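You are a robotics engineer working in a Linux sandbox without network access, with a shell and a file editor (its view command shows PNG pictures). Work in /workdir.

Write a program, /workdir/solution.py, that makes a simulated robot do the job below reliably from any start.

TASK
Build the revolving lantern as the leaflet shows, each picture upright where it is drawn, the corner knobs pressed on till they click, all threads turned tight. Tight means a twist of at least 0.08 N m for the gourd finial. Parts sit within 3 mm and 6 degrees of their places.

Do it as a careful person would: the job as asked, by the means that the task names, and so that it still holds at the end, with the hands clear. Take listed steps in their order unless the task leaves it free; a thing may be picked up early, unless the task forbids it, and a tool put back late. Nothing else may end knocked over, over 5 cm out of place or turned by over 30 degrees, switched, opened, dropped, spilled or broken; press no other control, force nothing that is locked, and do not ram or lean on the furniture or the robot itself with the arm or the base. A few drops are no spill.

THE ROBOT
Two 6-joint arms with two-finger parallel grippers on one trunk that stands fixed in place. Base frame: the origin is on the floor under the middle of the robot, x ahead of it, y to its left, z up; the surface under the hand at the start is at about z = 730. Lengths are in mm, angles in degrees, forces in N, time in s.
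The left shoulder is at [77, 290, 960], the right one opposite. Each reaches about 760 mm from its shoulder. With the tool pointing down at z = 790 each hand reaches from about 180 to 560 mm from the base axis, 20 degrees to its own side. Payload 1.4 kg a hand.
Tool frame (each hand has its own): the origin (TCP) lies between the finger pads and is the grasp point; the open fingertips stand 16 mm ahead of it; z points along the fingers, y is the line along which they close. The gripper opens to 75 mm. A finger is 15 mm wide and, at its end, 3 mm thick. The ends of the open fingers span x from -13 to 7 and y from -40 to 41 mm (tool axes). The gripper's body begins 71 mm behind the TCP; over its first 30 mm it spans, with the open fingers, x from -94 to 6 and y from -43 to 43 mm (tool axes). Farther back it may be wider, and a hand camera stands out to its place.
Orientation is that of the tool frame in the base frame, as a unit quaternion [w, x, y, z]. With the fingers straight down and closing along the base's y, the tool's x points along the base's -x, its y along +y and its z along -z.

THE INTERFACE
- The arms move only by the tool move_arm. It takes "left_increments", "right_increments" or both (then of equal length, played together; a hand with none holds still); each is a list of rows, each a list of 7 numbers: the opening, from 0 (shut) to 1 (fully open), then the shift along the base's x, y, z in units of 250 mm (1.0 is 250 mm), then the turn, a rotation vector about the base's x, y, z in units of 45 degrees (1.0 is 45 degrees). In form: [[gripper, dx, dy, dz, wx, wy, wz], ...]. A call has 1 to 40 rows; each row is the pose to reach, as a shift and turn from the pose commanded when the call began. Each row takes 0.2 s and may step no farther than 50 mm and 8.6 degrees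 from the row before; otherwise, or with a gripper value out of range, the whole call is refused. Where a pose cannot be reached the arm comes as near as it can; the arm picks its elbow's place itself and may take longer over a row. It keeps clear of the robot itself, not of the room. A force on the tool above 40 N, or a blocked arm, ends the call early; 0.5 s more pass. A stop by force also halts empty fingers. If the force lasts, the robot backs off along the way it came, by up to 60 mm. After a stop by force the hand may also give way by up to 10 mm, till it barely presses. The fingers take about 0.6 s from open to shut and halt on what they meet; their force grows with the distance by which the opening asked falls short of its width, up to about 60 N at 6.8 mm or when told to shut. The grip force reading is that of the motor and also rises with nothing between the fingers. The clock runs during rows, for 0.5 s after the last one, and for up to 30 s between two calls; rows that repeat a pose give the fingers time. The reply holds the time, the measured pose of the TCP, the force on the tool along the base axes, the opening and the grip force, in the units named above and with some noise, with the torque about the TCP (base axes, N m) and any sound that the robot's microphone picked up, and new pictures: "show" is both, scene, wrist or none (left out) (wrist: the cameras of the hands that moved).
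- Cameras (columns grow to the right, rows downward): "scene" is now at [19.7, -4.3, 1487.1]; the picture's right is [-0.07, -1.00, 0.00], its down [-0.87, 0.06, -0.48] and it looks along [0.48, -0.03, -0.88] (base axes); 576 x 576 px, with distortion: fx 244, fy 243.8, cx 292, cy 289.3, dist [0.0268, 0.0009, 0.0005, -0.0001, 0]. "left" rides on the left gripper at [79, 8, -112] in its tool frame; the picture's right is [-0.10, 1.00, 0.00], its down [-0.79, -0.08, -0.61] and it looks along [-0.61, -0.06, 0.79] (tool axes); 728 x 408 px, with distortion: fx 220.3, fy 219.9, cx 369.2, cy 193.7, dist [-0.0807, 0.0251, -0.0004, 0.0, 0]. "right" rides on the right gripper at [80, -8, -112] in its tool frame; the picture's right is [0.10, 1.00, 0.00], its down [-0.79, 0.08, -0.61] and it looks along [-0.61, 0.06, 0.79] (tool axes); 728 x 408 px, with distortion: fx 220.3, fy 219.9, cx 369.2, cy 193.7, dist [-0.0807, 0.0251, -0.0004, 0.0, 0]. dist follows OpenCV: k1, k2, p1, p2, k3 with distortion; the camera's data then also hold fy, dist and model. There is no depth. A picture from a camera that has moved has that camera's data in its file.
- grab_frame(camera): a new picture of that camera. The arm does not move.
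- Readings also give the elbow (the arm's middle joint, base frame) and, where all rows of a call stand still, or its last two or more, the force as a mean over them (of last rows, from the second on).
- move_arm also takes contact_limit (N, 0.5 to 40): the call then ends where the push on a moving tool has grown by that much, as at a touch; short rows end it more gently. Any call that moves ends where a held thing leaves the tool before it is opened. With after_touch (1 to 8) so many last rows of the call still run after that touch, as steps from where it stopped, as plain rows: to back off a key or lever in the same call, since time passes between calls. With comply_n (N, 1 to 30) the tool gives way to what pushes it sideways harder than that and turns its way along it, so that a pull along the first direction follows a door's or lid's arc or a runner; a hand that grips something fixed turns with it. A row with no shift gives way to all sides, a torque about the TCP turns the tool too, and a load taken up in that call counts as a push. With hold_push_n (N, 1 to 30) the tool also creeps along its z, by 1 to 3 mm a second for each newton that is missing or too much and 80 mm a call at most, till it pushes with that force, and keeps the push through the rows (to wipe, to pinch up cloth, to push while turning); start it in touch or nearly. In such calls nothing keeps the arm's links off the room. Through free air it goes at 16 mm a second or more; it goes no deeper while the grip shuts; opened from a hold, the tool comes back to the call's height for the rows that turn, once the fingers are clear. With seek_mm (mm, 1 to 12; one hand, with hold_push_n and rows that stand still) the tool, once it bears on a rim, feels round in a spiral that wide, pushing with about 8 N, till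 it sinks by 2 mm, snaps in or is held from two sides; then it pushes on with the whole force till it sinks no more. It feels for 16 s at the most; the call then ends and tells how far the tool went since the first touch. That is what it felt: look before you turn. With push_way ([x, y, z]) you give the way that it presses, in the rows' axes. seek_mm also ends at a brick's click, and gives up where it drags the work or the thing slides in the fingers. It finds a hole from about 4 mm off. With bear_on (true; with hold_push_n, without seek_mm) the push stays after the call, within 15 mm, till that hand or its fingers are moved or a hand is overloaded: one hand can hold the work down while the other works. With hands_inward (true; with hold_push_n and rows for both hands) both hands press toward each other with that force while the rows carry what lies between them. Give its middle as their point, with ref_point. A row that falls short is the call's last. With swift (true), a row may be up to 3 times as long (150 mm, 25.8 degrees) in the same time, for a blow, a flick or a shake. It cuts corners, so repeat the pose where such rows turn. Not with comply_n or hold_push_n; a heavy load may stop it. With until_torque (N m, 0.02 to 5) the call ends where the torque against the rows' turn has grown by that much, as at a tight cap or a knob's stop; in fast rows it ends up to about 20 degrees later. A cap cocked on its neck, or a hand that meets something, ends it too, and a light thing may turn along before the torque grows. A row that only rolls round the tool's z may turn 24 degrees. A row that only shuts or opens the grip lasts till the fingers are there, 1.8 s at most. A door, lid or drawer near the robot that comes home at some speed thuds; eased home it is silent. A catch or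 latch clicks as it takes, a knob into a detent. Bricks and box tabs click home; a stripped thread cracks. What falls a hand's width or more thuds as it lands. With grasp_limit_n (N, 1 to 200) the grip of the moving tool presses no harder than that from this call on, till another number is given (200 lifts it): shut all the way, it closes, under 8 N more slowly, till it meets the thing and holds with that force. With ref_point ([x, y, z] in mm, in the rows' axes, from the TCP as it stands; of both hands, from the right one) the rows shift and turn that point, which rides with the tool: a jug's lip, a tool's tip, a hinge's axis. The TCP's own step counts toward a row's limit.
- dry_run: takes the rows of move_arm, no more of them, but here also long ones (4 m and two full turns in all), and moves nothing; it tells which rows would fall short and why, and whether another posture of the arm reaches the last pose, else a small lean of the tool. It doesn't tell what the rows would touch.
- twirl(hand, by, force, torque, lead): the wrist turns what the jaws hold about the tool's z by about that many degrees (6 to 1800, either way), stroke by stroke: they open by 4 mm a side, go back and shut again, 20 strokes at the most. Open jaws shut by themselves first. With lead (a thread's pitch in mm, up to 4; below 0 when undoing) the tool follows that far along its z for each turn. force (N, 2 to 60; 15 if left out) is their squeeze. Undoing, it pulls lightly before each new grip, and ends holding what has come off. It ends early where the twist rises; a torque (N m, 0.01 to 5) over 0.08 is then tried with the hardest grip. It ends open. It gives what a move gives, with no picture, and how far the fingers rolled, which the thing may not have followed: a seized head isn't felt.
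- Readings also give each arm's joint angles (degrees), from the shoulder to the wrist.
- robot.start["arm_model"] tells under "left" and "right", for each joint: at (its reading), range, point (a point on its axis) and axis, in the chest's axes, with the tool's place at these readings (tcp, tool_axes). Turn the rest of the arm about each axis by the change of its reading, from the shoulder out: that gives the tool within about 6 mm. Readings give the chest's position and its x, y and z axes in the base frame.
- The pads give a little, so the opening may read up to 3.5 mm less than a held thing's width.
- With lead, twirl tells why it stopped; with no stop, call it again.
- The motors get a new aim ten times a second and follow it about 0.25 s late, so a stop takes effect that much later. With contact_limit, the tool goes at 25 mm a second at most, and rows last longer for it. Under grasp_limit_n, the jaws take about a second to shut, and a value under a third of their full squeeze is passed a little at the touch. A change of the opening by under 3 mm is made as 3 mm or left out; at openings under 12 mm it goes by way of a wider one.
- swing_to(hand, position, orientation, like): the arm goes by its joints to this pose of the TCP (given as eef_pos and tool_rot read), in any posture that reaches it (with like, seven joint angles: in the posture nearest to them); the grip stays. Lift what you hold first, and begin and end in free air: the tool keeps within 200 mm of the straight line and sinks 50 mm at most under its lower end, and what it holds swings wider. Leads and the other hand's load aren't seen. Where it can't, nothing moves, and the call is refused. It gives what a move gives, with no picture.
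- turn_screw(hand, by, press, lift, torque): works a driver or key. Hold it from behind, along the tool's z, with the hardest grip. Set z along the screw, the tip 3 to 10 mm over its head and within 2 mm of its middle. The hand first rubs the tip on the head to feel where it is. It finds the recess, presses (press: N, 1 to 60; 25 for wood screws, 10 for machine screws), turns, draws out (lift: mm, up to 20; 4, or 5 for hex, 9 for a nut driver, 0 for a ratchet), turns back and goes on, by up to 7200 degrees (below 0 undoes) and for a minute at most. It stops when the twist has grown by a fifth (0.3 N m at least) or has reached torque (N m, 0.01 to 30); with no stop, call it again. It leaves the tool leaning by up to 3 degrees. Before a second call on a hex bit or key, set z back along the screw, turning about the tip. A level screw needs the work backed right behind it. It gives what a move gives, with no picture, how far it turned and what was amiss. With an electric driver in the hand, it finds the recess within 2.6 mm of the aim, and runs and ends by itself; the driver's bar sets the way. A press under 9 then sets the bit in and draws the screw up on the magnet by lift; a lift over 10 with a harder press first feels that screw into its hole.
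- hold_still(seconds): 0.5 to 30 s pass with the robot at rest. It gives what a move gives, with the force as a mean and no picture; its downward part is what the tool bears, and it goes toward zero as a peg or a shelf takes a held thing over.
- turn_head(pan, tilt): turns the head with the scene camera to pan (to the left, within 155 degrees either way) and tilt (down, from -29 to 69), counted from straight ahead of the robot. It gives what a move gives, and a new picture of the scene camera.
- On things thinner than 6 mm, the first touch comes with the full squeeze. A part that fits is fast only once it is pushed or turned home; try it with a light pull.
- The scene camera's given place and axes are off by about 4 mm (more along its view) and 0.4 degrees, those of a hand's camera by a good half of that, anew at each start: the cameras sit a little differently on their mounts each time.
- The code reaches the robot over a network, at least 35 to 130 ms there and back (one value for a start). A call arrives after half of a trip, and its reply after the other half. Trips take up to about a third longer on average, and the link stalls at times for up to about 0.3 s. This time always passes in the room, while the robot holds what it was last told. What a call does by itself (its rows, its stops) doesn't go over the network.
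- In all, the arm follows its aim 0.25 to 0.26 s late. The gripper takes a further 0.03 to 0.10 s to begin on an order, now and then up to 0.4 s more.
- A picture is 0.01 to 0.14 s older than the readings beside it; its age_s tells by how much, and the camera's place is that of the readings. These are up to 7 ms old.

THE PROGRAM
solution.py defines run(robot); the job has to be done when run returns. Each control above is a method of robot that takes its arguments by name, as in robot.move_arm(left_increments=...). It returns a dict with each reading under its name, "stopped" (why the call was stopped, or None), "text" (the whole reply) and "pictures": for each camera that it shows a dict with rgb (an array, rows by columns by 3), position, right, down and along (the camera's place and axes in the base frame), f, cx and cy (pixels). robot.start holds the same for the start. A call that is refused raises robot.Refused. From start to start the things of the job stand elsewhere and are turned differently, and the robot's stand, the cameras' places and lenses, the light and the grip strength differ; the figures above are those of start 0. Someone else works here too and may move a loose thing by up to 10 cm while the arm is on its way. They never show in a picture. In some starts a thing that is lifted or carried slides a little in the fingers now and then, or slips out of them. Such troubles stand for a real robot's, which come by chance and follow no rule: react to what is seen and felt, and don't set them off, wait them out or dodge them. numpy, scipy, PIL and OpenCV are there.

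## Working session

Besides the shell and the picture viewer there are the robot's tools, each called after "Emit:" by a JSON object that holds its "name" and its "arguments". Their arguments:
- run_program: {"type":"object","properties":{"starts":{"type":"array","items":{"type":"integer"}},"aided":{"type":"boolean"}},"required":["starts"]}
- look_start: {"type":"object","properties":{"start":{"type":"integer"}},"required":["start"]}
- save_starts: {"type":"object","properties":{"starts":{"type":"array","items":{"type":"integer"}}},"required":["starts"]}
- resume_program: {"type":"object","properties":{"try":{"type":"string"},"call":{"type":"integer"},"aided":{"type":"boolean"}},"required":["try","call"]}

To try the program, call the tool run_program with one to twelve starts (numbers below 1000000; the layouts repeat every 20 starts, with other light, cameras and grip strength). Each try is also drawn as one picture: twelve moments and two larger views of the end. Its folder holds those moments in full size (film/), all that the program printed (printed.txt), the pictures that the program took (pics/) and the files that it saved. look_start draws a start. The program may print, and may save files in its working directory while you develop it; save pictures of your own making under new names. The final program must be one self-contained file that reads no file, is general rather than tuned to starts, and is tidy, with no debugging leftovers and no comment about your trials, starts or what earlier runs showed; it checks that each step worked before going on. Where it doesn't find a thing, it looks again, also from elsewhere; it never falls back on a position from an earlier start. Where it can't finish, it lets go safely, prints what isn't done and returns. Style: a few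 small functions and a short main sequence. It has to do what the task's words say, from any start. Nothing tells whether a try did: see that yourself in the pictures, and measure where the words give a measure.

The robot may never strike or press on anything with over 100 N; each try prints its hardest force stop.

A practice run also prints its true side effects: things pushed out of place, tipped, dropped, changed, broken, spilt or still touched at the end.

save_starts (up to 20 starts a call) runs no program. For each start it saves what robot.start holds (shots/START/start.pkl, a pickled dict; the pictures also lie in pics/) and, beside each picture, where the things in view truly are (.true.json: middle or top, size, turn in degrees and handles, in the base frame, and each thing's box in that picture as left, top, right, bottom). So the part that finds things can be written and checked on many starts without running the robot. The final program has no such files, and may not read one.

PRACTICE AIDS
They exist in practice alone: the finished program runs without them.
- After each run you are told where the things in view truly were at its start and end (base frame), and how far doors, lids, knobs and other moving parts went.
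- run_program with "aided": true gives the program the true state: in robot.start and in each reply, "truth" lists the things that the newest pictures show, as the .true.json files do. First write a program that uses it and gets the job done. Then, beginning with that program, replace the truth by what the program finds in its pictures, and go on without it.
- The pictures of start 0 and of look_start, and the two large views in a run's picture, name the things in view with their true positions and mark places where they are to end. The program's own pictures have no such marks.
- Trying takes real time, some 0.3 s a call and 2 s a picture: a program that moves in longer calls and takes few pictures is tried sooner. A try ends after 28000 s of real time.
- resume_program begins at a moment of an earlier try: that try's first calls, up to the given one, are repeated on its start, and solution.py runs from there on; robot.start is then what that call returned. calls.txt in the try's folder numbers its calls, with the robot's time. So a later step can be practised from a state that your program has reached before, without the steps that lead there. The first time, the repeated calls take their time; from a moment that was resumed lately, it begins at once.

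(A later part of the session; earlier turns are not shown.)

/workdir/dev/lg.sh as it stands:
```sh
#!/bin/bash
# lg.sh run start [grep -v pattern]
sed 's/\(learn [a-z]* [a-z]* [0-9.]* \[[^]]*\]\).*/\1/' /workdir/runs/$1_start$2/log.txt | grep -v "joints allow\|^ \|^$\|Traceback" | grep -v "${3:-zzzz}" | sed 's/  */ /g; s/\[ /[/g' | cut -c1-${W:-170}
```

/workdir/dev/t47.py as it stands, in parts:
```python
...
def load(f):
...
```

```bash
cd /workdir/dev; python3 cmp.py 038 9 panel hover,END,over,entered | cut -c1-200 | head -70; python3 cmp.py 038 2 panel hover,END,over,entered | cut -c1-200 | head -50
```

```text
9 382 moon p over est [ -3.    0.6 158.9] true [ -4.  -1. 155.] tilt 1 err [1.  1.6 3.9] ll.69 ll.70 li.72 ri.66 ll.00 ll.00
9 385 moon p hover est [ -1.1   1.9 130.1] true [ -1.  -1. 126.] tilt 2 err [-0.1  3.   4.1] ll.58 ll.57 li.64 ri.65 ll.22 ll.32
9 388 moon p END est [  0.1  -2.7 127.2] true [  0.  -6. 126.] tilt 0 err [0.1 3.3 1.2] ll.61 ll.68 li.69 ri.62 ll.64 ll.63
9 391 moon p END est [ -1.4  -2.5 128.1] true [ -1.  -5. 126.] tilt 3 err [-0.4  2.5  2.1] ll.70 ll.66 li.72 ri.62 ll.48 ll.43
9 395 moon p entered est [  0.7  -8.7 112. ] true [  1.   1. 111.] tilt 2 err [-0.3 -9.7  1. ] ll.64 ll.64 li.55 ri.66 ll.48 ll.52
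9 397 moon p END est [ -0.  -10.8 112.5] true [  1.   1. 111.] tilt 2 err [ -1.  -11.8   1.5] ll.61 ll.67 li.59 ri.66 ll.38 ll.43
9 401 moon p END est [  6.6  -5.3 143.7] true [  6.  -3. 142.] tilt 5 err [ 0.6 -2.3  1.7] ll.43 ll.46 li.71 ri.66 ll.63 ll.67
9 404 moon p END est [ -3.    3.1 124.4] true [ -3.   7. 123.] tilt 2 err [ 0.  -3.9  1.4] ll.65 ll.66 li.65 ri.66 ll.00 ll.00
9 407 moon p END est [ 10.4  -7.5 147.6] true [  9.  -4. 145.] tilt 4 err [ 1.4 -3.5  2.6] ll.43 ll.40 li.70 ri.66 ll.58 ll.60
9 410 moon p END est [  8.6 -13.5 148.3] true [  7.  -5. 148.] tilt 5 err [ 1.6 -8.5  0.3] ll.42 ll.48 li.74 ri.65 ll.68 ll.63
9 414 moon p entered est [ -3.    7.1 112. ] true [ -3.  11. 110.] tilt 3 err [ 0.  -3.9  2. ] ll.72 ll.73 li.60 ri.68 ll.00 ll.00
9 416 moon p END est [ -2.9   7.4 111.8] true [ -3.  11. 110.] tilt 3 err [ 0.1 -3.6  1.8] ll.72 ll.74 li.63 ri.69 ll.00 ll.00
9 421 moon p entered est [ -1.8   8.4 111.9] true [ -1.  12. 109.] tilt 3 err [-0.8 -3.6  2.9] ll.69 ll.70 li.55 ri.72 ll.00 ll.00
9 423 moon p END est [ -1.8   8.6 111.8] true [ -1.  12. 109.] tilt 3 err [-0.8 -3.4  2.8] ll.69 ll.78 li.53 ri.72 ll.00 ll.00
9 427 moon p END est [ -6.7   5.5 124.1] true [ -7.  10. 122.] tilt 3 err [ 0.3 -4.5  2.1] ll.65 ll.69 li.65 ri.71 ll.00 ll.00
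9 430 moon p END est [  7.4 -11.2 148.3] true [  6.  -6. 146.] tilt 4 err [ 1.4 -5.2  2.3] ll.43 ll.46 li.83 ri.70 ll.68 ll.76
9 434 moon p entered est [ -2.9  11.3 109.5] true [ -3.  15. 106.] tilt 4 err [ 0.1 -3.7  3.5] ll.72 ll.69 li.59 ri.71 ll.00 ll.00
9 436 moon p END est [ -2.9  11.3 109.3] true [ -3.  16. 106.] tilt 4 err [ 0.1 -4.7  3.3] ll.78 ll.79 li.59 ri.72 ll.00 ll.00
9 440 moon p END est [ -7.3   1.1 124.7] true [ -7.   6. 121.] tilt 3 err [-0.3 -4.9  3.7] ll.71 ll.70 li.73 ri.72 ll.00 ll.00
9 443 moon p END est [ 11.7  -9.6 147.8] true [ 10.  -5. 146.] tilt 4 err [ 1.7 -4.6  1.8] ll.43 ll.53 li.75 ri.73 ll.74 ll.73
9 447 moon p over est [ -1.1   1.2 153.2] true [ -1.   7. 150.] tilt 3 err [-0.1 -5.8  3.2] ll.71 ll.69 li.73 ri.72 ll.00 ll.00
9 450 moon p hover est [  1.2 -11.  126.1] true [  1.   4. 128.] tilt 3 err [  0.2 -15.   -1.9] ll.70 ll.75 li.73 ri.72 ll.45 ll.60
9 453 moon p hover est [ -1.9   1.7 130.8] true [ -1.  12. 129.] tilt 7 err [ -0.9 -10.3   1.8] ll.68 ll.75 li.70 ri.71 ll.00 ll.00
9 457 moon p END est [  3.8  -4.2 125.2] true [  4.   6. 118.] tilt 6 err [ -0.2 -10.2   7.2] ll.65 ll.77 li.64 ri.69 ll.26 ll.53
9 461 moon p entered est [ -2.6   5.5 116.4] true [ -1.  12. 104.] tilt 8 err [-1.6 -6.5 12.4] ll.71 ll.83 li.60 ri.70 ll.00 ll.00
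9 463 moon p END est [ -2.6   4.8 114.6] true [ -1.  12. 103.] tilt 8 err [-1.6 -7.2 11.6] ll.70 ll.80 li.57 ri.70 ll.00 ll.00
9 467 moon p END est [  7.4  -4.5 143.9] true [  6.  -4. 138.] tilt 7 err [ 1.4 -0.5  5.9] ll.52 ll.66 li.74 ri.70 ll.78 ll.79
9 470 moon p END est [  7.9 -12.9 149.4] true [  6.  -6. 148.] tilt 4 err [ 1.9 -6.9  1.4] ll.69 ll.71 li.74 ri.69 ll.57 ll.61
9 474 moon p entered est [ -7.7   6.8 113. ] true [ -7.  10. 109.] tilt 2 err [-0.7 -3.2  4. ] ll.93 li.70 ri.70 ll.00 ll.00
9 476 moon p END est [ -7.6   7.  112.5] true [ -7.  11. 108.] tilt 2 err [-0.6 -4.   4.5] ll.90 li.64 ri.73 ll.00 ll.00
9 481 moon p entered est [ -5.3   3.8 112.8] true [ -5.   8. 110.] tilt 2 err [-0.3 -4.2  2.8] ll.92 li.60 ri.70 ll.00 ll.00
9 483 moon p END est [ -5.7   3.5 112.6] true [ -5.   8. 110.] tilt 2 err [-0.7 -4.5  2.6] ll.91 li.65 ri.72 ll.00 ll.00
9 488 moon p entered est [ -5.9   6.8 112.8] true [ -5.  12. 110.] tilt 2 err [-0.9 -5.2  2.8] ll.89 li.60 ri.71 ll.00 ll.00
9 490 moon p END est [ -6.2   6.6 112.6] true [ -5.  12. 110.] tilt 2 err [-1.2 -5.4  2.6] ll.92 li.64 ri.71 ll.00 ll.00
9 495 moon p entered est [ -5.4   2.5 113.9] true [ -4.   8. 111.] tilt 2 err [-1.4 -5.5  2.9] ll.91 li.66 ri.72 ll.00 ll.00
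9 497 moon p END est [ -5.6   2.7 113.8] true [ -4.   8. 110.] tilt 2 err [-1.6 -5.3  3.8] ll.90 li.67 ri.71 ll.00 ll.00
9 502 moon p entered est [ -4.5   5.2 111.9] true [ -3.  11. 109.] tilt 2 err [-1.5 -5.8  2.9] ll.91 li.68 ri.71 ll.00 ll.00
9 504 moon p END est [ -4.8   4.6 111.2] true [ -3.  11. 109.] tilt 2 err [-1.8 -6.4  2.2] ll.88 li.68 ri.72 ll.00 ll.00
9 509 moon p entered est [ -6.1   7.5 113.8] true [ -5.  13. 111.] tilt 2 err [-1.1 -5.5  2.8] ll.92 li.59 ri.71 ll.00 ll.00
9 511 moon p END est [ -6.2   7.4 113.6] true [ -5.  14. 111.] tilt 2 err [-1.2 -6.6  2.6] ll.88 li.64 ri.72 ll.00 ll.00
9 515 moon p END est [  5.5 -14.7 150.1] true [  5.  -6. 148.] tilt 4 err [ 0.5 -8.7  2.1] ll.78 ll.81 li.67 ri.69 ll.62 ll.64
9 518 moon p END est [  4.5 -12.5 150.8] true [  4.  -3. 147.] tilt 5 err [ 0.5 -9.5  3.8] ll.81 li.68 ri.71 ll.65 ll.62
9 521 moon p END est [ -7.8   3.4 128.1] true [ -7.  10. 126.] tilt 1 err [-0.8 -6.6  2.1] ll.89 li.71 ri.72 ll.00 ll.00
9 524 moon p END est [ -2.4   1.6 127.3] true [ -1.   9. 126.] tilt 1 err [-1.4 -7.4  1.3] ll.89 li.67 ri.70 ll.00 ll.00
9 530 moon p over est [  3.5   7.2 155.4] true [  3.   7. 153.] tilt 2 err [0.5 0.2 2.4] ll.87 li.78 ri.79 ll.73 ll.74
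9 533 moon p hover est [ -1.2   3.  130.2] true [ -1.   3. 129.] tilt 0 err [-0.2  0.   1.2] ll.86 li.65 ri.70 ll.70 ll.71
9 536 moon p END est [  0.7  -3.  127. ] true [  0.  -4. 126.] tilt 1 err [0.7 1.  1. ] ll.85 li.74 ri.63 ll.73 ll.72
9 539 moon p END est [  2.9  -2.8 127.8] true [  2.  -3. 126.] tilt 2 err [0.9 0.2 1.8] ll.86 li.69 ri.69 ll.75 ll.77
9 542 moon p END est [  0.5  -3.6 127.3] true [ -1.  -5. 126.] tilt 2 err [1.5 1.4 1.3] ll.88 li.79 ri.65 ll.70 ll.72
9 545 moon p END est [  2.3  -4.2 127.1] true [  0.  -5. 126.] tilt 2 err [2.3 0.8 1.1] ll.88 li.71 ri.64 ll.66 ll.67
9 548 moon p END est [ -3.2  -5.7 128.1] true [ -4.  -5. 126.] tilt 1 err [ 0.8 -0.7  2.1] ll.86 li.76 ri.73 ll.67 ll.65
9 551 moon p END est [  0.8  -0.4 127.4] true [  0.   1. 126.] tilt 1 err [ 0.8 -1.4  1.4] ll.87 li.71 ri.65 ll.67 ll.71
9 555 moon p entered est [ -2.   8. 112.] true [ -2.   9. 111.] tilt 0 err [-0. -1.  1.] ll.90 li.72 ri.76 ll.77 ll.73
9 557 moon p END est [ -2.    8.4 111.5] true [ -2.   9. 111.] tilt 0 err [-0.  -0.6  0.5] ll.90 li.71 ri.74 ll.77 ll.77
9 561 moon p END est [  0.7  -2.3 127.7] true [  0.  -2. 126.] tilt 2 err [ 0.7 -0.3  1.7] ll.87 li.73 ri.65 ll.75 ll.68
9 565 moon p entered est [ -0.1   7.  112.4] true [  0.   8. 112.] tilt 0 err [-0.1 -1.   0.4] ll.90 li.71 ri.75 ll.74 ll.75
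9 567 moon p END est [ -0.4   7.1 112. ] true [  0.   8. 111.] tilt 0 err [-0.4 -0.9  1. ] ll.92 li.71 ri.76 ll.76 ll.75
9 571 moon p END est [ -2.9   1.2 128.3] true [ -3.   3. 127.] tilt 2 err [ 0.1 -1.8  1.3] ll.84 li.78 ri.74 ll.64 ll.64
9 575 moon p entered est [ -0.9   5.  112.5] true [ -1.   5. 111.] tilt 0 err [0.1 0.  1.5] ll.89 li.77 ri.78 ll.73 ll.74
9 577 moon p END est [ -0.9   4.9 112.3] true [ -1.   6. 111.] tilt 0 err [ 0.1 -1.1  1.3] ll.91 li.72 ri.75 ll.73 ll.74
9 581 moon p END est [  0.2   2.1 127.9] true [  0.   4. 126.] tilt 2 err [ 0.2 -1.9  1.9] ll.88 li.71 ri.70 ll.74 ll.70
9 584 moon p END est [ -1.5  -1.9 128.8] true [ -2.   1. 126.] tilt 2 err [ 0.5 -2.9  2.8] ll.89 li.80 ri.70 ll.63 ll.60
9 588 moon p entered est [  1.6   9.  111. ] true [  2.   8. 110.] tilt 0 err [-0.4  1.   1. ] ll.89 li.65 ri.70 ll.76 ll.75
9 590 moon p END est [  1.6   9.2 110.8] true [  2.   8. 110.] tilt 0 err [-0.4  1.2  0.8] ll.92 li.64 ri.69 ll.78 ll.75
9 597 moon p over est [ -2.2  -0.1 155.4] true [ -2.   1. 155.] tilt 0 err [-0.2 -1.1  0.4] ll.83 li.69 ri.69 ll.76 ll.85
9 600 moon p hover est [  0.2   0.5 131.4] true [  1.   1. 129.] tilt 1 err [-0.8 -0.5  2.4] ll.86 li.75 ri.68 ll.75 ll.75
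9 604 moon p entered est [  0.8   1.8 111.9] true [  2.   2. 111.] tilt 0 err [-1.2 -0.2  0.9] ll.87 li.71 ri.70 ll.75 ll.73
9 607 moon p END est [ 0.8 -0.4  6.3] true [ 1. -1.  6.] tilt 1 err [-0.2  0.6  0.3] ll.00 ll.00 li.72 ri.54 ll.78 ll.87
9 611 moon p END est [ -5.   -3.8 122.4] true [ -2.  -5. 124.] tilt 1 err [-3.   1.2 -1.6] ll.92 li.66 ri.55 ll.61 ll.58
9 615 moon p entered est [ -0.7  -2.8 116.6] true [  2.  -1. 114.] tilt 1 err [-2.7 -1.8  2.6] ll.89 li.66 ri.68 ll.86
2 419 moon p over est [  0.7   2.5 157.6] true [  0.   1. 157.] tilt 1 err [0.7 1.5 0.6] ll.67 ll.68 li.57 ri.80 ll.70 ll.74
2 422 moon p hover est [ -1.2  -0.7 130.1] true [ -1.  -2. 129.] tilt 0 err [-0.2  1.3  1.1] ll.61 ll.63 li.77 ri.81 ll.65 ll.64
2 425 moon p END est [  0.4  -2.1 126.4] true [  0.  -4. 126.] tilt 1 err [0.4 1.9 0.4] ll.58 ll.59 li.71 ri.70 ll.65 ll.66
2 428 moon p END est [ -1.   -2.3 127. ] true [ -1.  -3. 126.] tilt 1 err [-0.   0.7  1. ] ll.62 ll.59 li.66 ri.72 ll.65 ll.64
2 432 moon p entered est [ -0.2  -0.5 111.2] true [  0.  -1. 110.] tilt 0 err [-0.2  0.5  1.2] ll.62 ll.59 li.64 ri.79 ll.63 ll.69
2 435 moon p END est [ 0.2 -0.7  0.1] true [ 0. -1.  0.] tilt 0 err [0.2 0.3 0.1] ll.00 ll.00 li.78 ri.77 ll.50 ll.52
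2 455 carp p over est [  1.5   2.6 154.1] true [  2.   3. 154.] tilt 0 err [-0.5 -0.4  0.1] ll.52 ll.57 li.64 ri.72 ll.84
2 458 carp p hover est [ -1.6   0.  129.9] true [ -1.   0. 130.] tilt 1 err [-0.6  0.  -0.1] ll.49 ll.55 li.69 ri.71 ll.81
2 462 carp p entered est [ -2.5   2.2 112.2] true [ -2.   1. 113.] tilt 0 err [-0.5  1.2 -0.8] ll.40 ll.47 li.69 ri.66 ll.90 ll.92
2 465 carp p END est [-0.   0.4 -0.7] true [0. 0. 0.] tilt 0 err [-0.   0.4 -0.7] ll.00 ll.00 li.71 ri.69 ll.67 ll.58
2 486 star p over est [ -3.5  -0.5 156.1] true [ -4.  -1. 156.] tilt 1 err [0.5 0.5 0.1] ll.65 ll.67 li.74 ri.69 ll.93
2 489 star p hover est [ -2.2   2.  127. ] true [ -2.   2. 127.] tilt 1 err [-0.2 -0.  -0. ] ll.68 ll.70 li.80 ri.69 ll.82
2 492 star p hover est [ -0.7   0.2 129.9] true [ -1.   1. 130.] tilt 0 err [ 0.3 -0.8 -0.1] ll.69 ll.70 li.79 ri.69 ll.91
2 496 star p entered est [  0.3   0.3 113.5] true [  0.   0. 114.] tilt 0 err [ 0.3  0.3 -0.5] ll.76 ll.71 li.77 ri.65 ll.75 ll.79
2 499 star p END est [ 0.8 -1.   2.1] true [0. 1. 1.] tilt 1 err [ 0.8 -2.   1.1] ll.00 ll.00 li.68 ri.59 ll.49 ll.53
2 520 lotus  over est [  3.9   2.8 149. ] true [  5.   2. 147.] tilt 1 err [-1.1  0.8  2. ] ll.56 ll.66 li.60 ri.61 ll.80 ll.82
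2 523 lotus  hover est [ -1.4   0.8 127.2] true [ -1.   0. 126.] tilt 1 err [-0.4  0.8  1.2] ll.62 ll.60 li.63 ri.66 ll.69 ll.69
2 526 lotus  hover est [ -1.2  -0.7 130.9] true [ -1.  -1. 130.] tilt 0 err [-0.2  0.3  0.9] ll.57 ll.64 li.64 ri.65 ll.65 ll.65
2 529 lotus  END est [  0.6  -1.4 127.8] true [  2.  -1. 126.] tilt 1 err [-1.4 -0.4  1.8] ll.68 ll.67 li.68 ri.44 ll.67 ll.68
2 532 lotus  END est [ -1.1  -1.1 128.2] true [  2.   0. 126.] tilt 1 err [-3.1 -1.1  2.2] ll.60 ll.62 li.67 ri.54 ll.67 ll.66
2 535 lotus  END est [  0.3  -0.4 126.7] true [  7.   0. 126.] tilt 1 err [-6.7 -0.4  0.7] ll.69 ll.65 li.64 ri.48 ll.63 ll.68
2 538 lotus  END est [  0.9   0.5 127. ] true [  8.   1. 126.] tilt 1 err [-7.1 -0.5  1. ] ll.57 ll.48 li.65 ri.43 ll.72 ll.70
2 541 lotus  END est [ -1.4  -0.9 126.7] true [  5.   0. 125.] tilt 1 err [-6.4 -0.9  1.7] ll.57 ll.66 li.61 ri.45 ll.71 ll.70
2 544 lotus  END est [  2.3  -1.6 127.5] true [  6.  -1. 126.] tilt 1 err [-3.7 -0.6  1.5] ll.63 ll.63 li.61 ri.38
2 547 lotus  END est [  0.8   3.8 125.7] true [  2.   4. 126.] tilt 1 err [-1.2 -0.2 -0.3] ll.68 ll.69 li.62 ri.64 ll.69 ll.69
2 551 lotus  entered est [ -1.4   0.8 107.5] true [  0.   0. 105.] tilt 1 err [-1.4  0.8  2.5] ll.59 ll.73 li.62 ri.55 ll.81
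2 554 lotus  END est [-0.3  0.6  0.5] true [0. 1. 0.] tilt 0 err [-0.3 -0.4  0.5] ll.00 ll.00 li.70 ri.59 ll.83
```

```bash
cd /workdir/dev; W=200 ./lg.sh 038 9 "stops so far: .$\|learn" | awk -F'[[|]' '($2>=367 && $2<398) || ($2>=527 && $2<568) || ($2>=594 && $2<608)'
```

```text
[367|688] locate 0.77 [-0.05 0.58 -0.21 -0.09 -0.23 -0.18]
[367|688] inspect left post 0.77 [-0.05 0.58 -0.21] [-0.09 -0.23 -0.18]
[367|688] ===== moon panel
[369|688] plan 17 pitch 30 [-22.77 0. 121.79] yaws -88 -90 [-3.88 10.05 121.73 49.59 59.84 -89.35]
[369|688] swing left 22 30 0 14
[371|695] locate 0.69 [-6.61 0.83 -0.28 0.52 0.07 -0.74]
[372|700] stoop [2.15 1.87 4.02 -6.94 -1.1 2.41] [-0.11 0.12 0.09 0.23 -0.2 -0.32] [0.29 0.89 0.83 -1.01 -0.75 0.46] [-7.2 8.91 118.76 55.67 60.01 -94.05]
[372|700] settle [1.4 0.27 0.75]
[373|700] locate 0.8 [0.18 1.43 0.52 0.78 0.03 -0.22]
[374|703] stoop [2.13 1.58 4.59 -8.26 -1.12 2.41] [0.07 -0.62 0.38 -0.3 0.11 0.24] [0.25 0.93 0.86 -0.93 -0.82 0.35] [-4.74 9.59 122.51 49.42 59.92 -91.76]
[374|703] settle [0.19 -0.01 -1.34]
[375|706] gripped moon panel 2.6 30.7 [0.78 1.57 1.15]
[378|708] swing right 22 39 0 6
[379|713] lookout 0.05 47 False [25.63 -143.07 127.69]
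[379|713] swing left 9 10 1032 25
[382|720] over [-3.03 0.56 158.94]
[383|726] stoop [-1.14 -1.71 9.07 -7.71 -2.08 -1.49] [-0.08 -0.09 -0.18 -0.08 -0.09 -0.31] [-0.21 -1.36 1.02 -1. -0.79 -0.42] [51.67 16.29 80.63 59.13 72.22 -32.09]
[383|726] lower [0. 0. 131.] lag [-1.62 1.18 -1.83] [0.32 0.31 0.22] [3.9, -6.0, 2.8]
[385|726] hover [-1.14 1.95 130.12]
[386|732] stoop [-1.15 -1.32 8.53 -7.54 -2.09 -1.49] [0.03 0.32 1.2 -0.52 0.59 0.1 ] [-0.24 -1.39 0.96 -1.02 -0.83 -0.53] [51.08 15.81 83.99 56.08 71.41 -32.6 ]
[386|732] lower [0. 0. 120.] lag [0.58 -4.83 9.03] [-1.12 -0.26 -0.31] [2.4, -4.4, 4.2]
[388|732] END True [0.09 -2.66 127.23] [0.97 -0.18 -0.11]
[388|732] STUCK
[389|738] stoop [-1.19 -1.12 8.25 -7.41 -2.16 -1.48] [-0.25 0.88 0.34 0.09 0.38 -0.23] [-0.24 -1.39 0.96 -1.02 -0.83 -0.53] [50.13 13.69 87.08 53.62 69.79 -33.13]
[389|738] lower [0. 0. 120.] lag [-1.32 -3.49 8.82] [-1.23 -0.45 -0.22] [2.4, -4.5, 3.4]
[391|738] END True [-1.39 -2.49 128.11] [-0.75 -0.42 -0.23]
[391|738] STUCK
[392|745] stoop [-1.2 -1.08 8.2 -7.39 -2.18 -1.48] [0.01 -0.24 0.38 -0.44 0.19 0.24] [-0.24 -1.39 0.96 -1.02 -0.83 -0.53] [49.85 13.33 87.56 53.16 69.41 -33.26]
[392|745] lower [0.07 -0.8 120. ] lag [-0.51 3.11 0.02] [0.12 0.2 -0.28] [3.1, -4.5, 2.6]
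[393|747] lower [0.07 -0.8 113. ] lag [-0.95 3.65 -0.1 ] [0.08 -0.03 -0.24] [4.2, -4.3, 2.7]
[395|747] entered [0.67 -8.65 112. ]
[397|747] END True [-0.02 -10.79 112.53] [-7.02 0.09 -0.23]
[397|747] STUCK
[527|1007] lookout 0.07 46 False [90.76 -143.92 130.68]
[527|1007] swing left 6 8 0 4
[530|1009] over [3.47 7.17 155.37]
[531|1015] stoop [-0.97 -1.01 8.67 -8.75 -2.18 -1.7 ] [0.26 0.04 -0.1 -0.31 0.22 -0.12] [-0.3 -1.15 0.93 -1.01 -0.94 -0.51] [44.42 2.06 106.99 30.16 55.31 -30.5 ]
[531|1015] lower [0. 0. 131.] lag [-1.05 2.1 -0.85] [0.14 0.47 0.19] [2.9, -3.4, 2.3]
[533|1015] hover [-1.24 3.01 130.23]
[534|1022] stoop [-0.84 -0.93 8.7 -9.2 -1.76 -1.12] [-0.05 0.48 0.3 0.5 0.75 -0.02] [-0.21 -1.13 0.89 -1.12 -0.87 -0.55] [44.11 2.36 109.17 27.48 55.16 -30.33]
[534|1022] lower [0. 0. 120.] lag [0.41 -5.6 7.61] [-1.29 -0.51 -0.54] [3.2, -4.6, 3.8]
[536|1022] END True [0.7 -2.96 127.02] [-0.7 -0.36 -0.53]
[536|1022] STUCK
[537|1029] stoop [-0.84 -0.87 8.65 -9.2 -1.78 -1.1 ] [0.19 0.54 0.3 0.33 0.66 0.29] [-0.21 -1.13 0.89 -1.12 -0.87 -0.55] [44.05 1.87 109.99 26.51 54.88 -30.12]
[537|1029] lower [0. 0. 120.] lag [2.19 -2.27 7.44] [-1.16 -0.72 -0.43] [3.0, -3.5, 3.4]
[539|1029] END True [2.85 -2.78 127.84] [-1.52 -0.63 -0.5 ]
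[539|1029] STUCK
[540|1035] stoop [-0.84 -0.91 8.68 -9.21 -1.76 -1.1 ] [0.08 0.17 0.61 0.51 0.9 0.02] [-0.21 -1.13 0.89 -1.12 -0.87 -0.55] [44.42 1.64 110.12 26.72 55.41 -29.99]
[540|1035] lower [0.07 -0.8 120. ] lag [0.54 -3.8 7.71] [-1.37 -0.47 -0.54] [3.0, -3.7, 3.0]
[542|1035] END True [0.54 -3.62 127.35] [-1.95 -0.45 -0.52]
[542|1035] STUCK
[543|1041] stoop [-1.23 1.2 5.54 -6.13 -2.59 -1.65] [-0.17 0.29 0.2 1.4 0.71 -0.14] [-0.21 0.94 0.89 -1.12 -0.87 -0.55] [44.42 1.82 109.43 27.83 55.71 -30.34]
[543|1041] lower [0.69 0.9 120. ] lag [0.81 -4.69 7.64] [-1.69 -0.85 -0.56] [-0.1, -0.7, 4.6]
[545|1041] END True [2.29 -4.21 127.14] [-1.84 -0.84 -0.52]
[545|1041] STUCK
[546|1048] stoop [-1.24 1.17 5.58 -6.15 -2.6 -1.65] [-0.01 0.08 0.28 1.31 1.04 -0.33] [-0.21 0.94 0.89 -1.12 -0.87 -0.55] [44.8 1.44 109.81 27.95 56.02 -30.12]
[546|1048] lower [-1.36 -0.24 120. ] lag [-0.46 -3.15 6.93] [-1.72 -0.38 -0.51] [1.0, -1.3, 4.4]
[548|1048] END True [-3.17 -5.69 128.09] [-2.08 -0.26 -0.27]
[548|1048] STUCK
[549|1054] stoop [-1.09 1.74 4.65 -5.37 -2.16 -1.11] [-0.09 0.69 -0.09 0.97 0.62 -0.06] [-0.21 0.94 0.89 -1.12 -0.87 -0.55] [44.07 2.02 109.13 28.87 55.64 -31.26]
[549|1054] lower [1.35 -0.86 120. ] lag [-0.72 1.28 7.32] [-1.43 -0.75 -0.46] [-0.3, -0.5, 4.5]
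[551|1054] END True [0.83 -0.4 127.41] [-0.84 -0.96 -0.49]
[551|1054] STUCK
[552|1061] stoop [-1.1 1.81 4.61 -5.38 -2.16 -1.12] [-0.07 0.01 -0.22 0.36 -0.15 0.08] [-0.21 0.94 0.89 -1.12 -0.87 -0.55] [43.49 1.08 110.46 28.26 54.86 -31.32]
[552|1061] lower [-0.46 1.73 120. ] lag [-0.63 6.15 -0.79] [-0.01 -0.25 -0.02] [-0.7, -1.3, 2.2]
[553|1063] lower [-0.46 1.73 113. ] lag [-1.67 6.09 -0.52] [-0.16 0.15 -0.14] [-0.3, -0.2, 2.6]
[555|1063] entered [-2.02 8.02 111.96]
[557|1063] END True [-2.02 8.44 111.52] [0.47 0.09 -0.11]
[557|1063] STUCK
[559|1074] stoop [-1.1 1.85 4.58 -5.4 -2.17 -1.09] [-0.18 0.22 0.23 1.49 0.67 -0.18] [-0.21 0.95 0.9 -1.12 -0.87 -0.56] [43.68 0.96 110.56 27.38 54.59 -30.66]
[559|1074] lower [-0.9 -1.74 120. ] lag [1.5 -2.55 7.66] [-1.7 -0.91 -0.53] [-0.8, -1.1, 5.1]
[561|1074] END True [0.7 -2.28 127.69] [-1.62 -0.81 -0.78]
[561|1074] STUCK
[562|1080] stoop [-1.1 1.85 4.57 -5.39 -2.17 -1.09] [0.1 -0.07 -0.04 -0.11 0.09 0.29] [-0.21 0.95 0.9 -1.12 -0.87 -0.56] [43.29 0.97 110.88 27.19 54.51 -30.91]
[562|1080] lower [1.99 0.72 120. ] lag [-1.88 8.59 -0.85] [0.09 -0.03 -0.14] [-0.6, 0.1, 2.6]
[563|1082] lower [1.99 0.72 113. ] lag [-2.33 7.41 -0.77] [-0.12 -0.21 -0.23] [-0.4, -0.4, 2.1]
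[565|1082] entered [-0.1 6.95 112.37]
[567|1082] END True [-0.36 7.12 112.02] [-0.35 -0.25 0.11]
[567|1082] STUCK
[594|1140] lookout 0.05 46 False [26.94 -147.58 126.85]
[594|1140] swing left 3 5 0 3
[597|1142] over [-2.16 -0.14 155.42]
[598|1148] stoop [-1.08 1.49 4.88 -5.36 -2.16 -1.08] [0.11 -0.36 0.25 -0.24 0.06 0.32] [-0.19 1. 0.89 -1.13 -0.87 -0.56] [44.54 2.31 106.3 30.7 55.47 -30.46]
[598|1148] lower [0. 0. 131.] lag [0.97 0.55 -1.34] [0.21 0.03 -0.13] [-0.7, -0.5, 3.5]
[600|1148] hover [0.2 0.52 131.36]
[601|1154] stoop [-1.22 1.31 5.43 -6.08 -2.59 -1.66] [-0.07 0.12 -0.41 0.37 -0.16 0.01] [-0.15 0.87 0.98 -1.21 -0.85 -0.45] [43.66 2.58 109.31 27.41 54.35 -31.09]
[601|1154] lower [0. 0. 120.] lag [-0.01 0.37 -1.31] [0.04 -0.14 0.04] [-0.8, -0.8, 1.8]
[602|1156] lower [0. 0. 113.] lag [-0.19 0.39 -0.22] [0.19 0.22 0. ] [0.7, -0.6, 3.4]
[604|1156] entered [0.83 1.76 111.86]
[605|1165] lower [0. 0. -3.] lag [-1.41 -7.88 9.96] [-1.5 0.12 -0.48] [-0.2, 2.1, 8.7]
[607|1165] END True [0.84 -0.44 6.32] [0.61 -0.45 -0.48]
[607|1165] STUCK
```

```bash
cd /workdir/dev; W=220 ./lg.sh 038 5 "stops so far: .$\|learn\|swing" | awk -F'[[|]' '($2>=427 && $2<545)' | head -70; echo; W=260 ./lg.sh 038 2 "stops so far: .$" | awk -F'[[|]' '($2>=124 && $2<145)'
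```

```text
[427|808] locate 0.74 [0.04 0.14 0.96 -0.31 0.01 -0.26]
[427|808] inspect left moon panel 0.74 [0.04 0.14 0.96] [-0.31 0.01 -0.26]
[427|808] ===== carp panel
[427|808] TROUBLE the carp panel is out of reach
[435|830] no view [605.41 200. 950.21] 63
[454|852] identified 5 of 9 missing ['finial', 'knob']
[457|856] plan 516 pitch 30 [-22.77 0. 121.79] yaws 90 0 [5.58 70.55 22. 85. 122.13 96.6 ]
[459|862] locate 0.61 [-4.34 -8.24 -0.56 -1.28 -0.02 -2.35]
[460|867] stoop [-1.94 1.67 1.76 -2.58 -1.48 -2.03] [-0.09 -0.49 -0.3 0.65 -0.06 -0.02] [-0.29 0.85 0.69 -0.73 -0.5 -0.38] [7.57 68.82 22. 85. 122.83 97.01]
[460|867] settle [-3.37 -0.72 -4.92]
[461|870] stoop [-1.94 1.67 1.77 -2.59 -1.48 -2.03] [-0.1 1.72 -3.72 1.71 -0.25 -0.01] [-0.32 0.6 0.59 -0.33 -0.52 -0.38] [7.22 68.87 22. 85. 122.64 96.89]
[461|870] settle [-6.67 0.21 -0.64]
[462|874] stoop [-1.94 1.67 1.77 -2.59 -1.48 -2.03] [0.06 0.17 -2.5 0.71 -0.07 0.09] [-0.35 1.76 -0.57 0.82 -0.61 -0.38] [7.22 68.87 22. 85. 122.64 96.89]
[462|874] settle [-9.45 1.52 -9.72]
[463|878] stoop [-1.94 1.67 1.77 -2.59 -1.48 -2.03] [0.02 0.53 -2.62 0.5 0.14 -0.31] [-0.33 1.82 -1.73 1.27 -0.64 -0.35] [7.22 68.87 22. 85. 122.64 96.89]
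[463|878] settle [-9.91 0.61 -7.36]
[464|878] locate 0.5 [-0.15 -9.05 0.38 1.72 0.03 2.13]
[465|882] stoop [-1.9 1.19 2.62 -3.03 -1.41 -2.09] [-0.44 -0.98 4.21 -2.38 -0.01 0.21] [-0.33 2.1 -2.89 1.52 -0.59 -0.46] [7.08 71.13 22. 85. 124.99 109.51]
[465|882] settle [-10.21 -4.37 12.3 ]
[466|885] stoop [-1.9 1.19 2.62 -3.03 -1.41 -2.09] [0.17 -1.32 -0.01 1.13 -0.2 -0.3 ] [-0.53 1.41 -1.73 0.37 -0.59 -0.39] [7.08 71.13 22. 85. 124.99 109.51]
[466|885] settle [-9.58 2.2 -9.27]
[467|889] stoop [-1.9 1.19 2.62 -3.03 -1.41 -2.09] [-0.03 -0.97 2.69 -1.92 -0.01 -0.49] [-0.47 0.41 -1.73 1.19 -0.66 -0.49] [7.08 71.13 22. 85. 124.99 109.51]
[467|889] settle [-12.48 0.1 5.29]
[468|892] stoop [-1.9 1.19 2.62 -3.03 -1.41 -2.09] [0.07 0.23 0.9 -0.3 0.09 0.41] [-0.48 -0.27 -0.57 0.04 -0.67 -0.74] [7.08 71.13 22. 85. 124.99 109.51]
[468|892] settle [-10.08 0.26 8.46]
[469|895] gripped carp panel 5.0 28.6 [-9.71 18.12 -11.42]
[469|895] TROUBLE the fingers missed the carp panel
[498|935] identified 6 of 9 missing ['finial', 'knob']
[503|939] plan 555 pitch 37 [-3.82 0. 121.39] yaws 90 0 [6.12 71.45 22. 85. 129.56 98.01]
[505|945] locate 0.64 [-5.09 -5.38 -1.15 0.81 0.08 -2.42]
[506|949] stoop [-2.19 1.31 1.94 -2.57 -1.45 -1.93] [-0.21 0.07 0.52 0.39 -0.42 -0.06] [-0.33 0.26 -0.46 -0.27 -0.45 -0.53] [8.46 69.99 22. 85. 130.47 99.96]
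[506|949] settle [-3.25 -1.24 4.99]
[507|953] stoop [-2.32 1.66 1.11 -2.01 -2.05 -1.78] [-0.21 -2.22 0.7 -0.37 -0.18 -0.23] [-0.4 0.29 -0.18 -0.11 -0.64 -0.55] [7.1 69.9 22. 80.41 127.61 85.67]
[507|953] settle [-2.29 -1.09 -17.65]
[508|957] stoop [-2.32 1.66 1.11 -2. -2.05 -1.78] [-0.06 1.69 -1. -0.19 -0.2 -0.13] [-0.47 -0.87 0.25 -0.25 -0.71 -0.63] [7.1 69.9 22. 80.41 127.6 85.67]
[508|957] settle [-0.44 0.19 10.72]
[509|961] stoop [-2.19 1.3 1.95 -2.57 -1.45 -1.93] [0.03 -0.14 2.22 -0.89 0.17 0.05] [-0.5 0.29 -0.45 -0.32 -0.78 -0.68] [8.1 70.04 22. 85. 130.28 99.85]
[509|961] settle [-3.73 -0.59 9.79]
[510|961] locate 0.21 [-0.16 -0.37 -0.93 2.86 -0.09 0.13]
[511|964] stoop [-2.16 1.06 2.37 -2.81 -1.36 -2. ] [0.1 1.51 -3.01 2.31 0.15 0.3 ] [-0.49 0.24 0.7 -0.92 -0.72 -0.66] [7.46 72.24 22. 85. 131.93 106.1 ]
[511|964] settle [-9.88 0.07 2.3 ]
[512|968] stoop [-2.16 1.06 2.37 -2.81 -1.36 -2. ] [-0.05 1.63 -4.31 3.89 -0.16 0.01] [-0.45 1.39 -0.45 0.24 -0.67 -0.55] [7.46 72.24 22. 85. 131.93 106.11]
[512|968] settle [-7.44 -0.75 -1.55]
[513|972] stoop [-2.16 1.06 2.37 -2.81 -1.36 -2. ] [-0.18 -1.41 0.4 0.94 -0.05 0.2 ] [-0.47 2.55 -1.61 1.39 -0.72 -0.55] [7.46 72.24 22. 85. 131.93 106.11]
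[513|972] settle [-9.49 -2.08 -8.63]
[514|976] stoop [-2. 1.16 2.33 -2.78 -1.1 -2.2 ] [0.22 -3.02 2.58 -2.42 0.33 0.06] [-0.53 1.47 -1.45 2.05 -0.74 -0.48] [5.82 72.01 22. 77.38 127.63 82.86]
[514|976] settle [-6.87 2.12 -17.99]
[515|978] gripped carp panel 2.6 33.0 [11.98 8.33 15.94]
[515|978] TROUBLE left arm cannot reach [617. 311. 880.]
[518|991] lookout 0.03 54 False [30.77 -146.4 132.34]
[521|997] over [-2.85 7.52 153.61]
[522|1004] stoop [-1.06 1.14 4.17 -4.65 -2.37 -1.88] [0.03 0.67 1.59 -1.45 -0.19 -0.06] [-0.45 0.3 -0.76 0.63 -0.53 -0.47] [46.71 24.29 76.47 58.33 114.21 37.44]
[522|1004] lower [0. 0. 131.] lag [1.49 -0.08 12.41] [-0.51 -0.68 0.16] [-0.8, -2.1, 2.2]
[524|1004] hover [1.61 0.5 143.62]
[525|1010] stoop [-1.06 1.17 4.13 -4.62 -2.37 -1.86] [0.08 0.13 0.47 -0.21 -0. 0.07] [-0.44 0.71 0.4 -0.48 -0.6 -0.49] [46.2 24.16 76.95 57.85 113.79 37.28]
[525|1010] lower [0. 0. 131.] lag [1.51 -0.5 3.41] [-0.24 -0.27 0.02] [-0.5, -0.2, 2.4]
[527|1010] hover [1.09 -0.6 134.55]
[528|1017] stoop [-1.06 1.19 4.11 -4.61 -2.37 -1.86] [0.12 0.21 -0.32 -0.06 0.22 -0.1 ] [-0.41 0.76 0.63 -0.56 -0.6 -0.46] [46.17 24.2 76.94 57.81 113.83 37.3 ]
[528|1017] lower [0. 0. 131.] lag [-1.31 1.16 -0.46] [-0.06 0.26 0.11] [-1.6, 0.6, 0.6]
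[530|1017] hover [-1.04 1.52 130.31]
[531|1024] stoop [-1.22 1.09 4.27 -4.84 -2.55 -1.37] [-0.09 -0.23 0.67 -0.5 -0.21 -0.32] [-0.37 0.83 0.52 -0.58 -0.52 -0.5 ] [46.21 24.09 79.55 55.27 113.79 37.29]
[531|1024] lower [0. 0. 120.] lag [0.6 -0.84 1.59] [-0. -0.1 0.26] [-0.9, -0.8, 3.6]
[532|1026] lower [0. 0. 113.] lag [1.23 -0.69 -0.27] [-0.08 -0.01 -0.02] [1.7, -5.0, 1.7]
[534|1026] entered [-0.39 -0.5 114.24]
[535|1035] lower [0. 0. -3.] lag [-3.09 -1.02 3.54] [-0.01 0.14 -0.3 ] [-1.6, -0.5, 3.8]
[537|1035] END True [-0.34 1.37 -0.29] [0.3 -0.34 -0.04]
[542|1047] locate 0.79 [-0.67 0.33 -0.14 -0.24 0.09 0.02]
[542|1047] inspect right carp panel 0.79 [-0.67 0.33 -0.14] [-0.24 0.09 0.02]
[543|1047] locate 0.73 [-0.01 0.15 0.55 -0.34 -0.02 -0.17]
[543|1047] inspect left carp panel 0.73 [-0.01 0.15 0.55] [-0.34 -0.02 -0.17]

[124|233] learn right site 0.95 [350.98 -58.63 0.19]
[124|233] locate 1.0 [-0.42 -0.72 1.68 0.14 -0.08 0.04]
[124|233] inspect right candle 1.0 [-0.42 -0.72 1.68] [0.14 -0.08 0.04]
[124|233] ===== candle
[126|233] plan 66 pitch 0 [2. 0. 32.] yaws 31 30 [-17.81 24.93 126.43 28.11 89.68 -48.4 ]
[126|233] swing right 20 21 0 15
[128|239] locate 0.9 [0.08 -2.39 0.07 -0. 0. 0. ]
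[129|243] stoop [1.18 4.68 1.92 -6.74 2.05 1.18] [-0.01 0.15 0. -0.23 -0.02 -0.12] [0.28 0.96 0.59 -0.59 0.53 0.53] [-18.45 22.83 125.28 31.39 89.57 -48.74]
[129|243] settle [-0.5 0.25 0.78]
[130|243] locate 0.81 [0.6 0.28 -1.83 -0.02 0.13 0. ]
[131|247] stoop [1.17 5. 1.5 -6.63 2.05 1.17] [-0.08 -0.18 -0.2 0.16 -0.03 -0.12] [0.28 1.01 0.59 -0.67 0.53 0.49] [-17.89 25.78 125.98 27.98 89.89 -48.42]
[131|247] settle [-1.29 0.82 -1.35]
[132|249] gripped candle 36.7 16.7 [0.64 1.32 1.36]
[134|251] learn right slip 0.94 [0.8 0.35 -1.17 -0.06 1.72 0.01]
[135|251] swing left 22 41 0 7
[136|255] lookout 0.53 16 False [-44.13 146.57 169.45]
[136|255] swing right 19 23 0 14
[137|257] TEXT move_arm stopped in row 6 (right hand): the held thing left the tool; the commanded pose is now the measured one
[137|257] TROUBLE right arm stopped: stopped in row 6 (right hand): the held thing left the tool; the commanded pose is now the measured one
[140|264] swing left 22 26 0 20
[142|270] swing right 22 61 0 11
```

```bash
cd /workdir/dev; W=200 ./lg.sh 038 2 "stops so far: .$\|learn\|stoop" | awk -F'[[|]' '($2>=136 && $2<182)' | head -40; python3 - <<'E'
import pickle
T=pickle.load(open('/workdir/runs/038_start2/truth.pkl','rb'))
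for c,t,tr in T:
    if 125<c<180: print(c,t,[(x['centre'],x['tilt'],x['foot_top_z']) for x in tr if 'candle' in x['name']])
E
ls /workdir/shots; python3 - <<'E'
import json,glob
for s in range(20):
    f=glob.glob(f'/workdir/shots/{s}/pics/*scene.true.json')
    if not f: print(s,'none');continue
    d=json.load(open(f[0]));d=d if isinstance(d,list) else d.get('things',d)
    print(s,[(x['name'].split()[1][:4],*[round(v) for v in x['centre'][:2]],round(x['yaw'])) for x in d if 'panel' in x['name']])
E
```

```text
[136|255] lookout 0.53 16 False [-44.13 146.57 169.45]
[136|255] swing right 19 23 0 14
[137|257] TEXT move_arm stopped in row 6 (right hand): the held thing left the tool; the commanded pose is now the measured one
[137|257] TROUBLE right arm stopped: stopped in row 6 (right hand): the held thing left the tool; the commanded pose is now the measured one
[140|264] swing left 22 26 0 20
[142|270] swing right 22 61 0 11
[145|273] swing left 22 38 0 15
[148|278] swing left 22 37 0 10
[151|281] swing left 22 38 0 7
[154|284] swing left 22 62 0 9
[156|287] swing left 22 76 0 11
[158|291] swing right 22 93 0 9
[161|294] swing right 22 110 0 9
[164|297] swing right 22 129 0 8
[167|300] swing right 22 81 0 11
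[169|304] identified 14 of 18 missing ['knob', 'finial']
[171|304] plan 65 pitch 0 [2. 0. 32.] yaws -25 30 [-16.22 29.87 118.33 31.45 89.79 8.65]
[171|304] swing right 22 38 0 11
[173|309] locate 0.78 [5.57 8.07 0.26 -0.01 -0.02 0. ]
[174|313] settle [-0.74 1.24 0.08]
[175|313] locate 0.57 [1.12 0.14 -1.16 -0.01 0.02 -0. ]
[176|317] settle [-0.95 0.26 -0.98]
[177|319] gripped candle 36.4 16.8 [0.95 -0.16 0.98]
[180|321] swing left 22 28 0 20
[181|328] lookout 0.53 14 False [-42.62 148. 173.88]
[181|328] swing right 22 27 835 21
128 239.2 [([350.0, -29.0, 755.0], 0, [742.0, 768.0]), ([310.0, -415.0, 749.0], 0, [736.0, 762.0])]
130 243.0 [([350.0, -29.0, 755.0], 0, [742.0, 768.0]), ([310.0, -415.0, 749.0], 0, [736.0, 762.0])]
134 251.4 [([350.0, -29.0, 755.0], 0, [742.0, 768.0]), ([313.0, -416.0, 777.0], 1, [764.0, 790.0])]
144 273.1 [([350.0, -29.0, 755.0], 0, [742.0, 768.0]), ([347.0, -365.0, 749.0], 0, [736.0, 762.0])]
147 277.6 [([350.0, -29.0, 755.0], 0, [742.0, 768.0]), ([347.0, -365.0, 749.0], 0, [736.0, 762.0])]
150 281.1 [([350.0, -29.0, 755.0], 0, [742.0, 768.0]), ([347.0, -365.0, 749.0], 0, [736.0, 762.0])]
153 284.0 [([350.0, -29.0, 755.0], 0, [742.0, 768.0]), ([347.0, -365.0, 749.0], 0, [736.0, 762.0])]
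156 287.3 [([350.0, -29.0, 755.0], 0, [742.0, 768.0]), ([347.0, -365.0, 749.0], 0, [736.0, 762.0])]
160 294.1 [([350.0, -29.0, 755.0], 0, [742.0, 768.0]), ([347.0, -365.0, 749.0], 0, [736.0, 762.0])]
163 297.4 [([350.0, -29.0, 755.0], 0, [742.0, 768.0]), ([347.0, -365.0, 749.0], 0, [736.0, 762.0])]
166 300.5 [([350.0, -29.0, 755.0], 0, [742.0, 768.0]), ([347.0, -365.0, 749.0], 0, [736.0, 762.0])]
169 304.3 [([350.0, -29.0, 755.0], 0, [742.0, 768.0]), ([347.0, -365.0, 749.0], 0, [736.0, 762.0])]
173 309.1 [([350.0, -29.0, 755.0], 0, [742.0, 768.0]), ([347.0, -365.0, 749.0], 0, [736.0, 762.0])]
175 312.9 [([350.0, -29.0, 755.0], 0, [742.0, 768.0]), ([347.0, -365.0, 749.0], 0, [736.0, 762.0])]
179 321.3 [([350.0, -29.0, 755.0], 0, [742.0, 768.0]), ([349.0, -366.0, 773.0], 0, [760.0, 786.0])]
0
1
10
11
12
13
14
15
16
17
18
19
2
21
24
25
26
27
29
3
30
31
33
34
36
39
4
44
45
47
49
5
50
51
53
59
6
7
8
9
0 [('star', 321, 325, -91), ('carp', 460, 323, -91), ('moon', 251, 326, -91), ('lotu', 390, 324, -91)]
1 [('star', 321, 303, -92), ('carp', 461, 299, -92), ('moon', 255, 305, -92), ('lotu', 391, 301, -92)]
2 [('star', 362, 269, -89), ('carp', 502, 271, -89), ('moon', 292, 268, -89), ('lotu', 432, 270, -89)]
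3 [('star', 427, 326, -91), ('carp', 567, 322, -91), ('moon', 357, 328, -91), ('lotu', 497, 324, -91)]
4 [('star', 372, 221, -88), ('carp', 512, 225, -88), ('moon', 302, 218, -88), ('lotu', 442, 223, -88)]
5 [('star', 466, 323, -91), ('carp', 606, 321, -91), ('moon', 396, 323, -91), ('lotu', 536, 322, -91)]
6 [('star', 270, 268, -88), ('carp', 410, 273, -88), ('moon', 200, 266, -88), ('lotu', 340, 270, -88)]
7 [('star', 408, 223, -89), ('carp', 548, 226, -89), ('moon', 338, 221, -89), ('lotu', 478, 224, -89)]
8 [('star', 265, 255, -90), ('carp', 405, 255, -90), ('moon', 195, 255, -90), ('lotu', 335, 255, -90)]
9 [('star', 420, 253, -88), ('carp', 560, 258, -88), ('moon', 350, 250, -88), ('lotu', 490, 256, -88)]
10 [('star', 362, 381, -87), ('carp', 502, 389, -87), ('moon', 292, 377, -87), ('lotu', 432, 385, -87)]
11 [('star', 366, 247, -87), ('carp', 506, 253, -87), ('moon', 296, 244, -87), ('lotu', 436, 250, -87)]
12 [('star', 312, 291, -89), ('carp', 451, 295, -89), ('moon', 236, 289, -89), ('lotu', 379, 293, -89)]
13 [('star', 462, 410, -92), ('carp', 602, 406, -92), ('moon', 392, 412, -92), ('lotu', 532, 408, -92)]
14 [('star', 320, 298, -86), ('carp', 459, 307, -86), ('moon', 251, 293, -86), ('lotu', 390, 302, -86)]
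15 [('star', 372, 216, -89), ('carp', 512, 217, -89), ('moon', 302, 215, -89), ('lotu', 442, 217, -89)]
16 [('star', 319, 313, -87), ('carp', 459, 319, -87), ('moon', 253, 310, -87), ('lotu', 389, 316, -87)]
17 [('star', 360, 401, -89), ('carp', 500, 405, -89), ('moon', 290, 400, -89), ('lotu', 430, 403, -89)]
18 [('star', 424, 341, -91), ('carp', 564, 339, -91), ('moon', 354, 341, -91), ('lotu', 494, 340, -91)]
19 [('star', 365, 297, -88), ('carp', 505, 302, -88), ('moon', 295, 295, -88), ('lotu', 435, 300, -88)]
```

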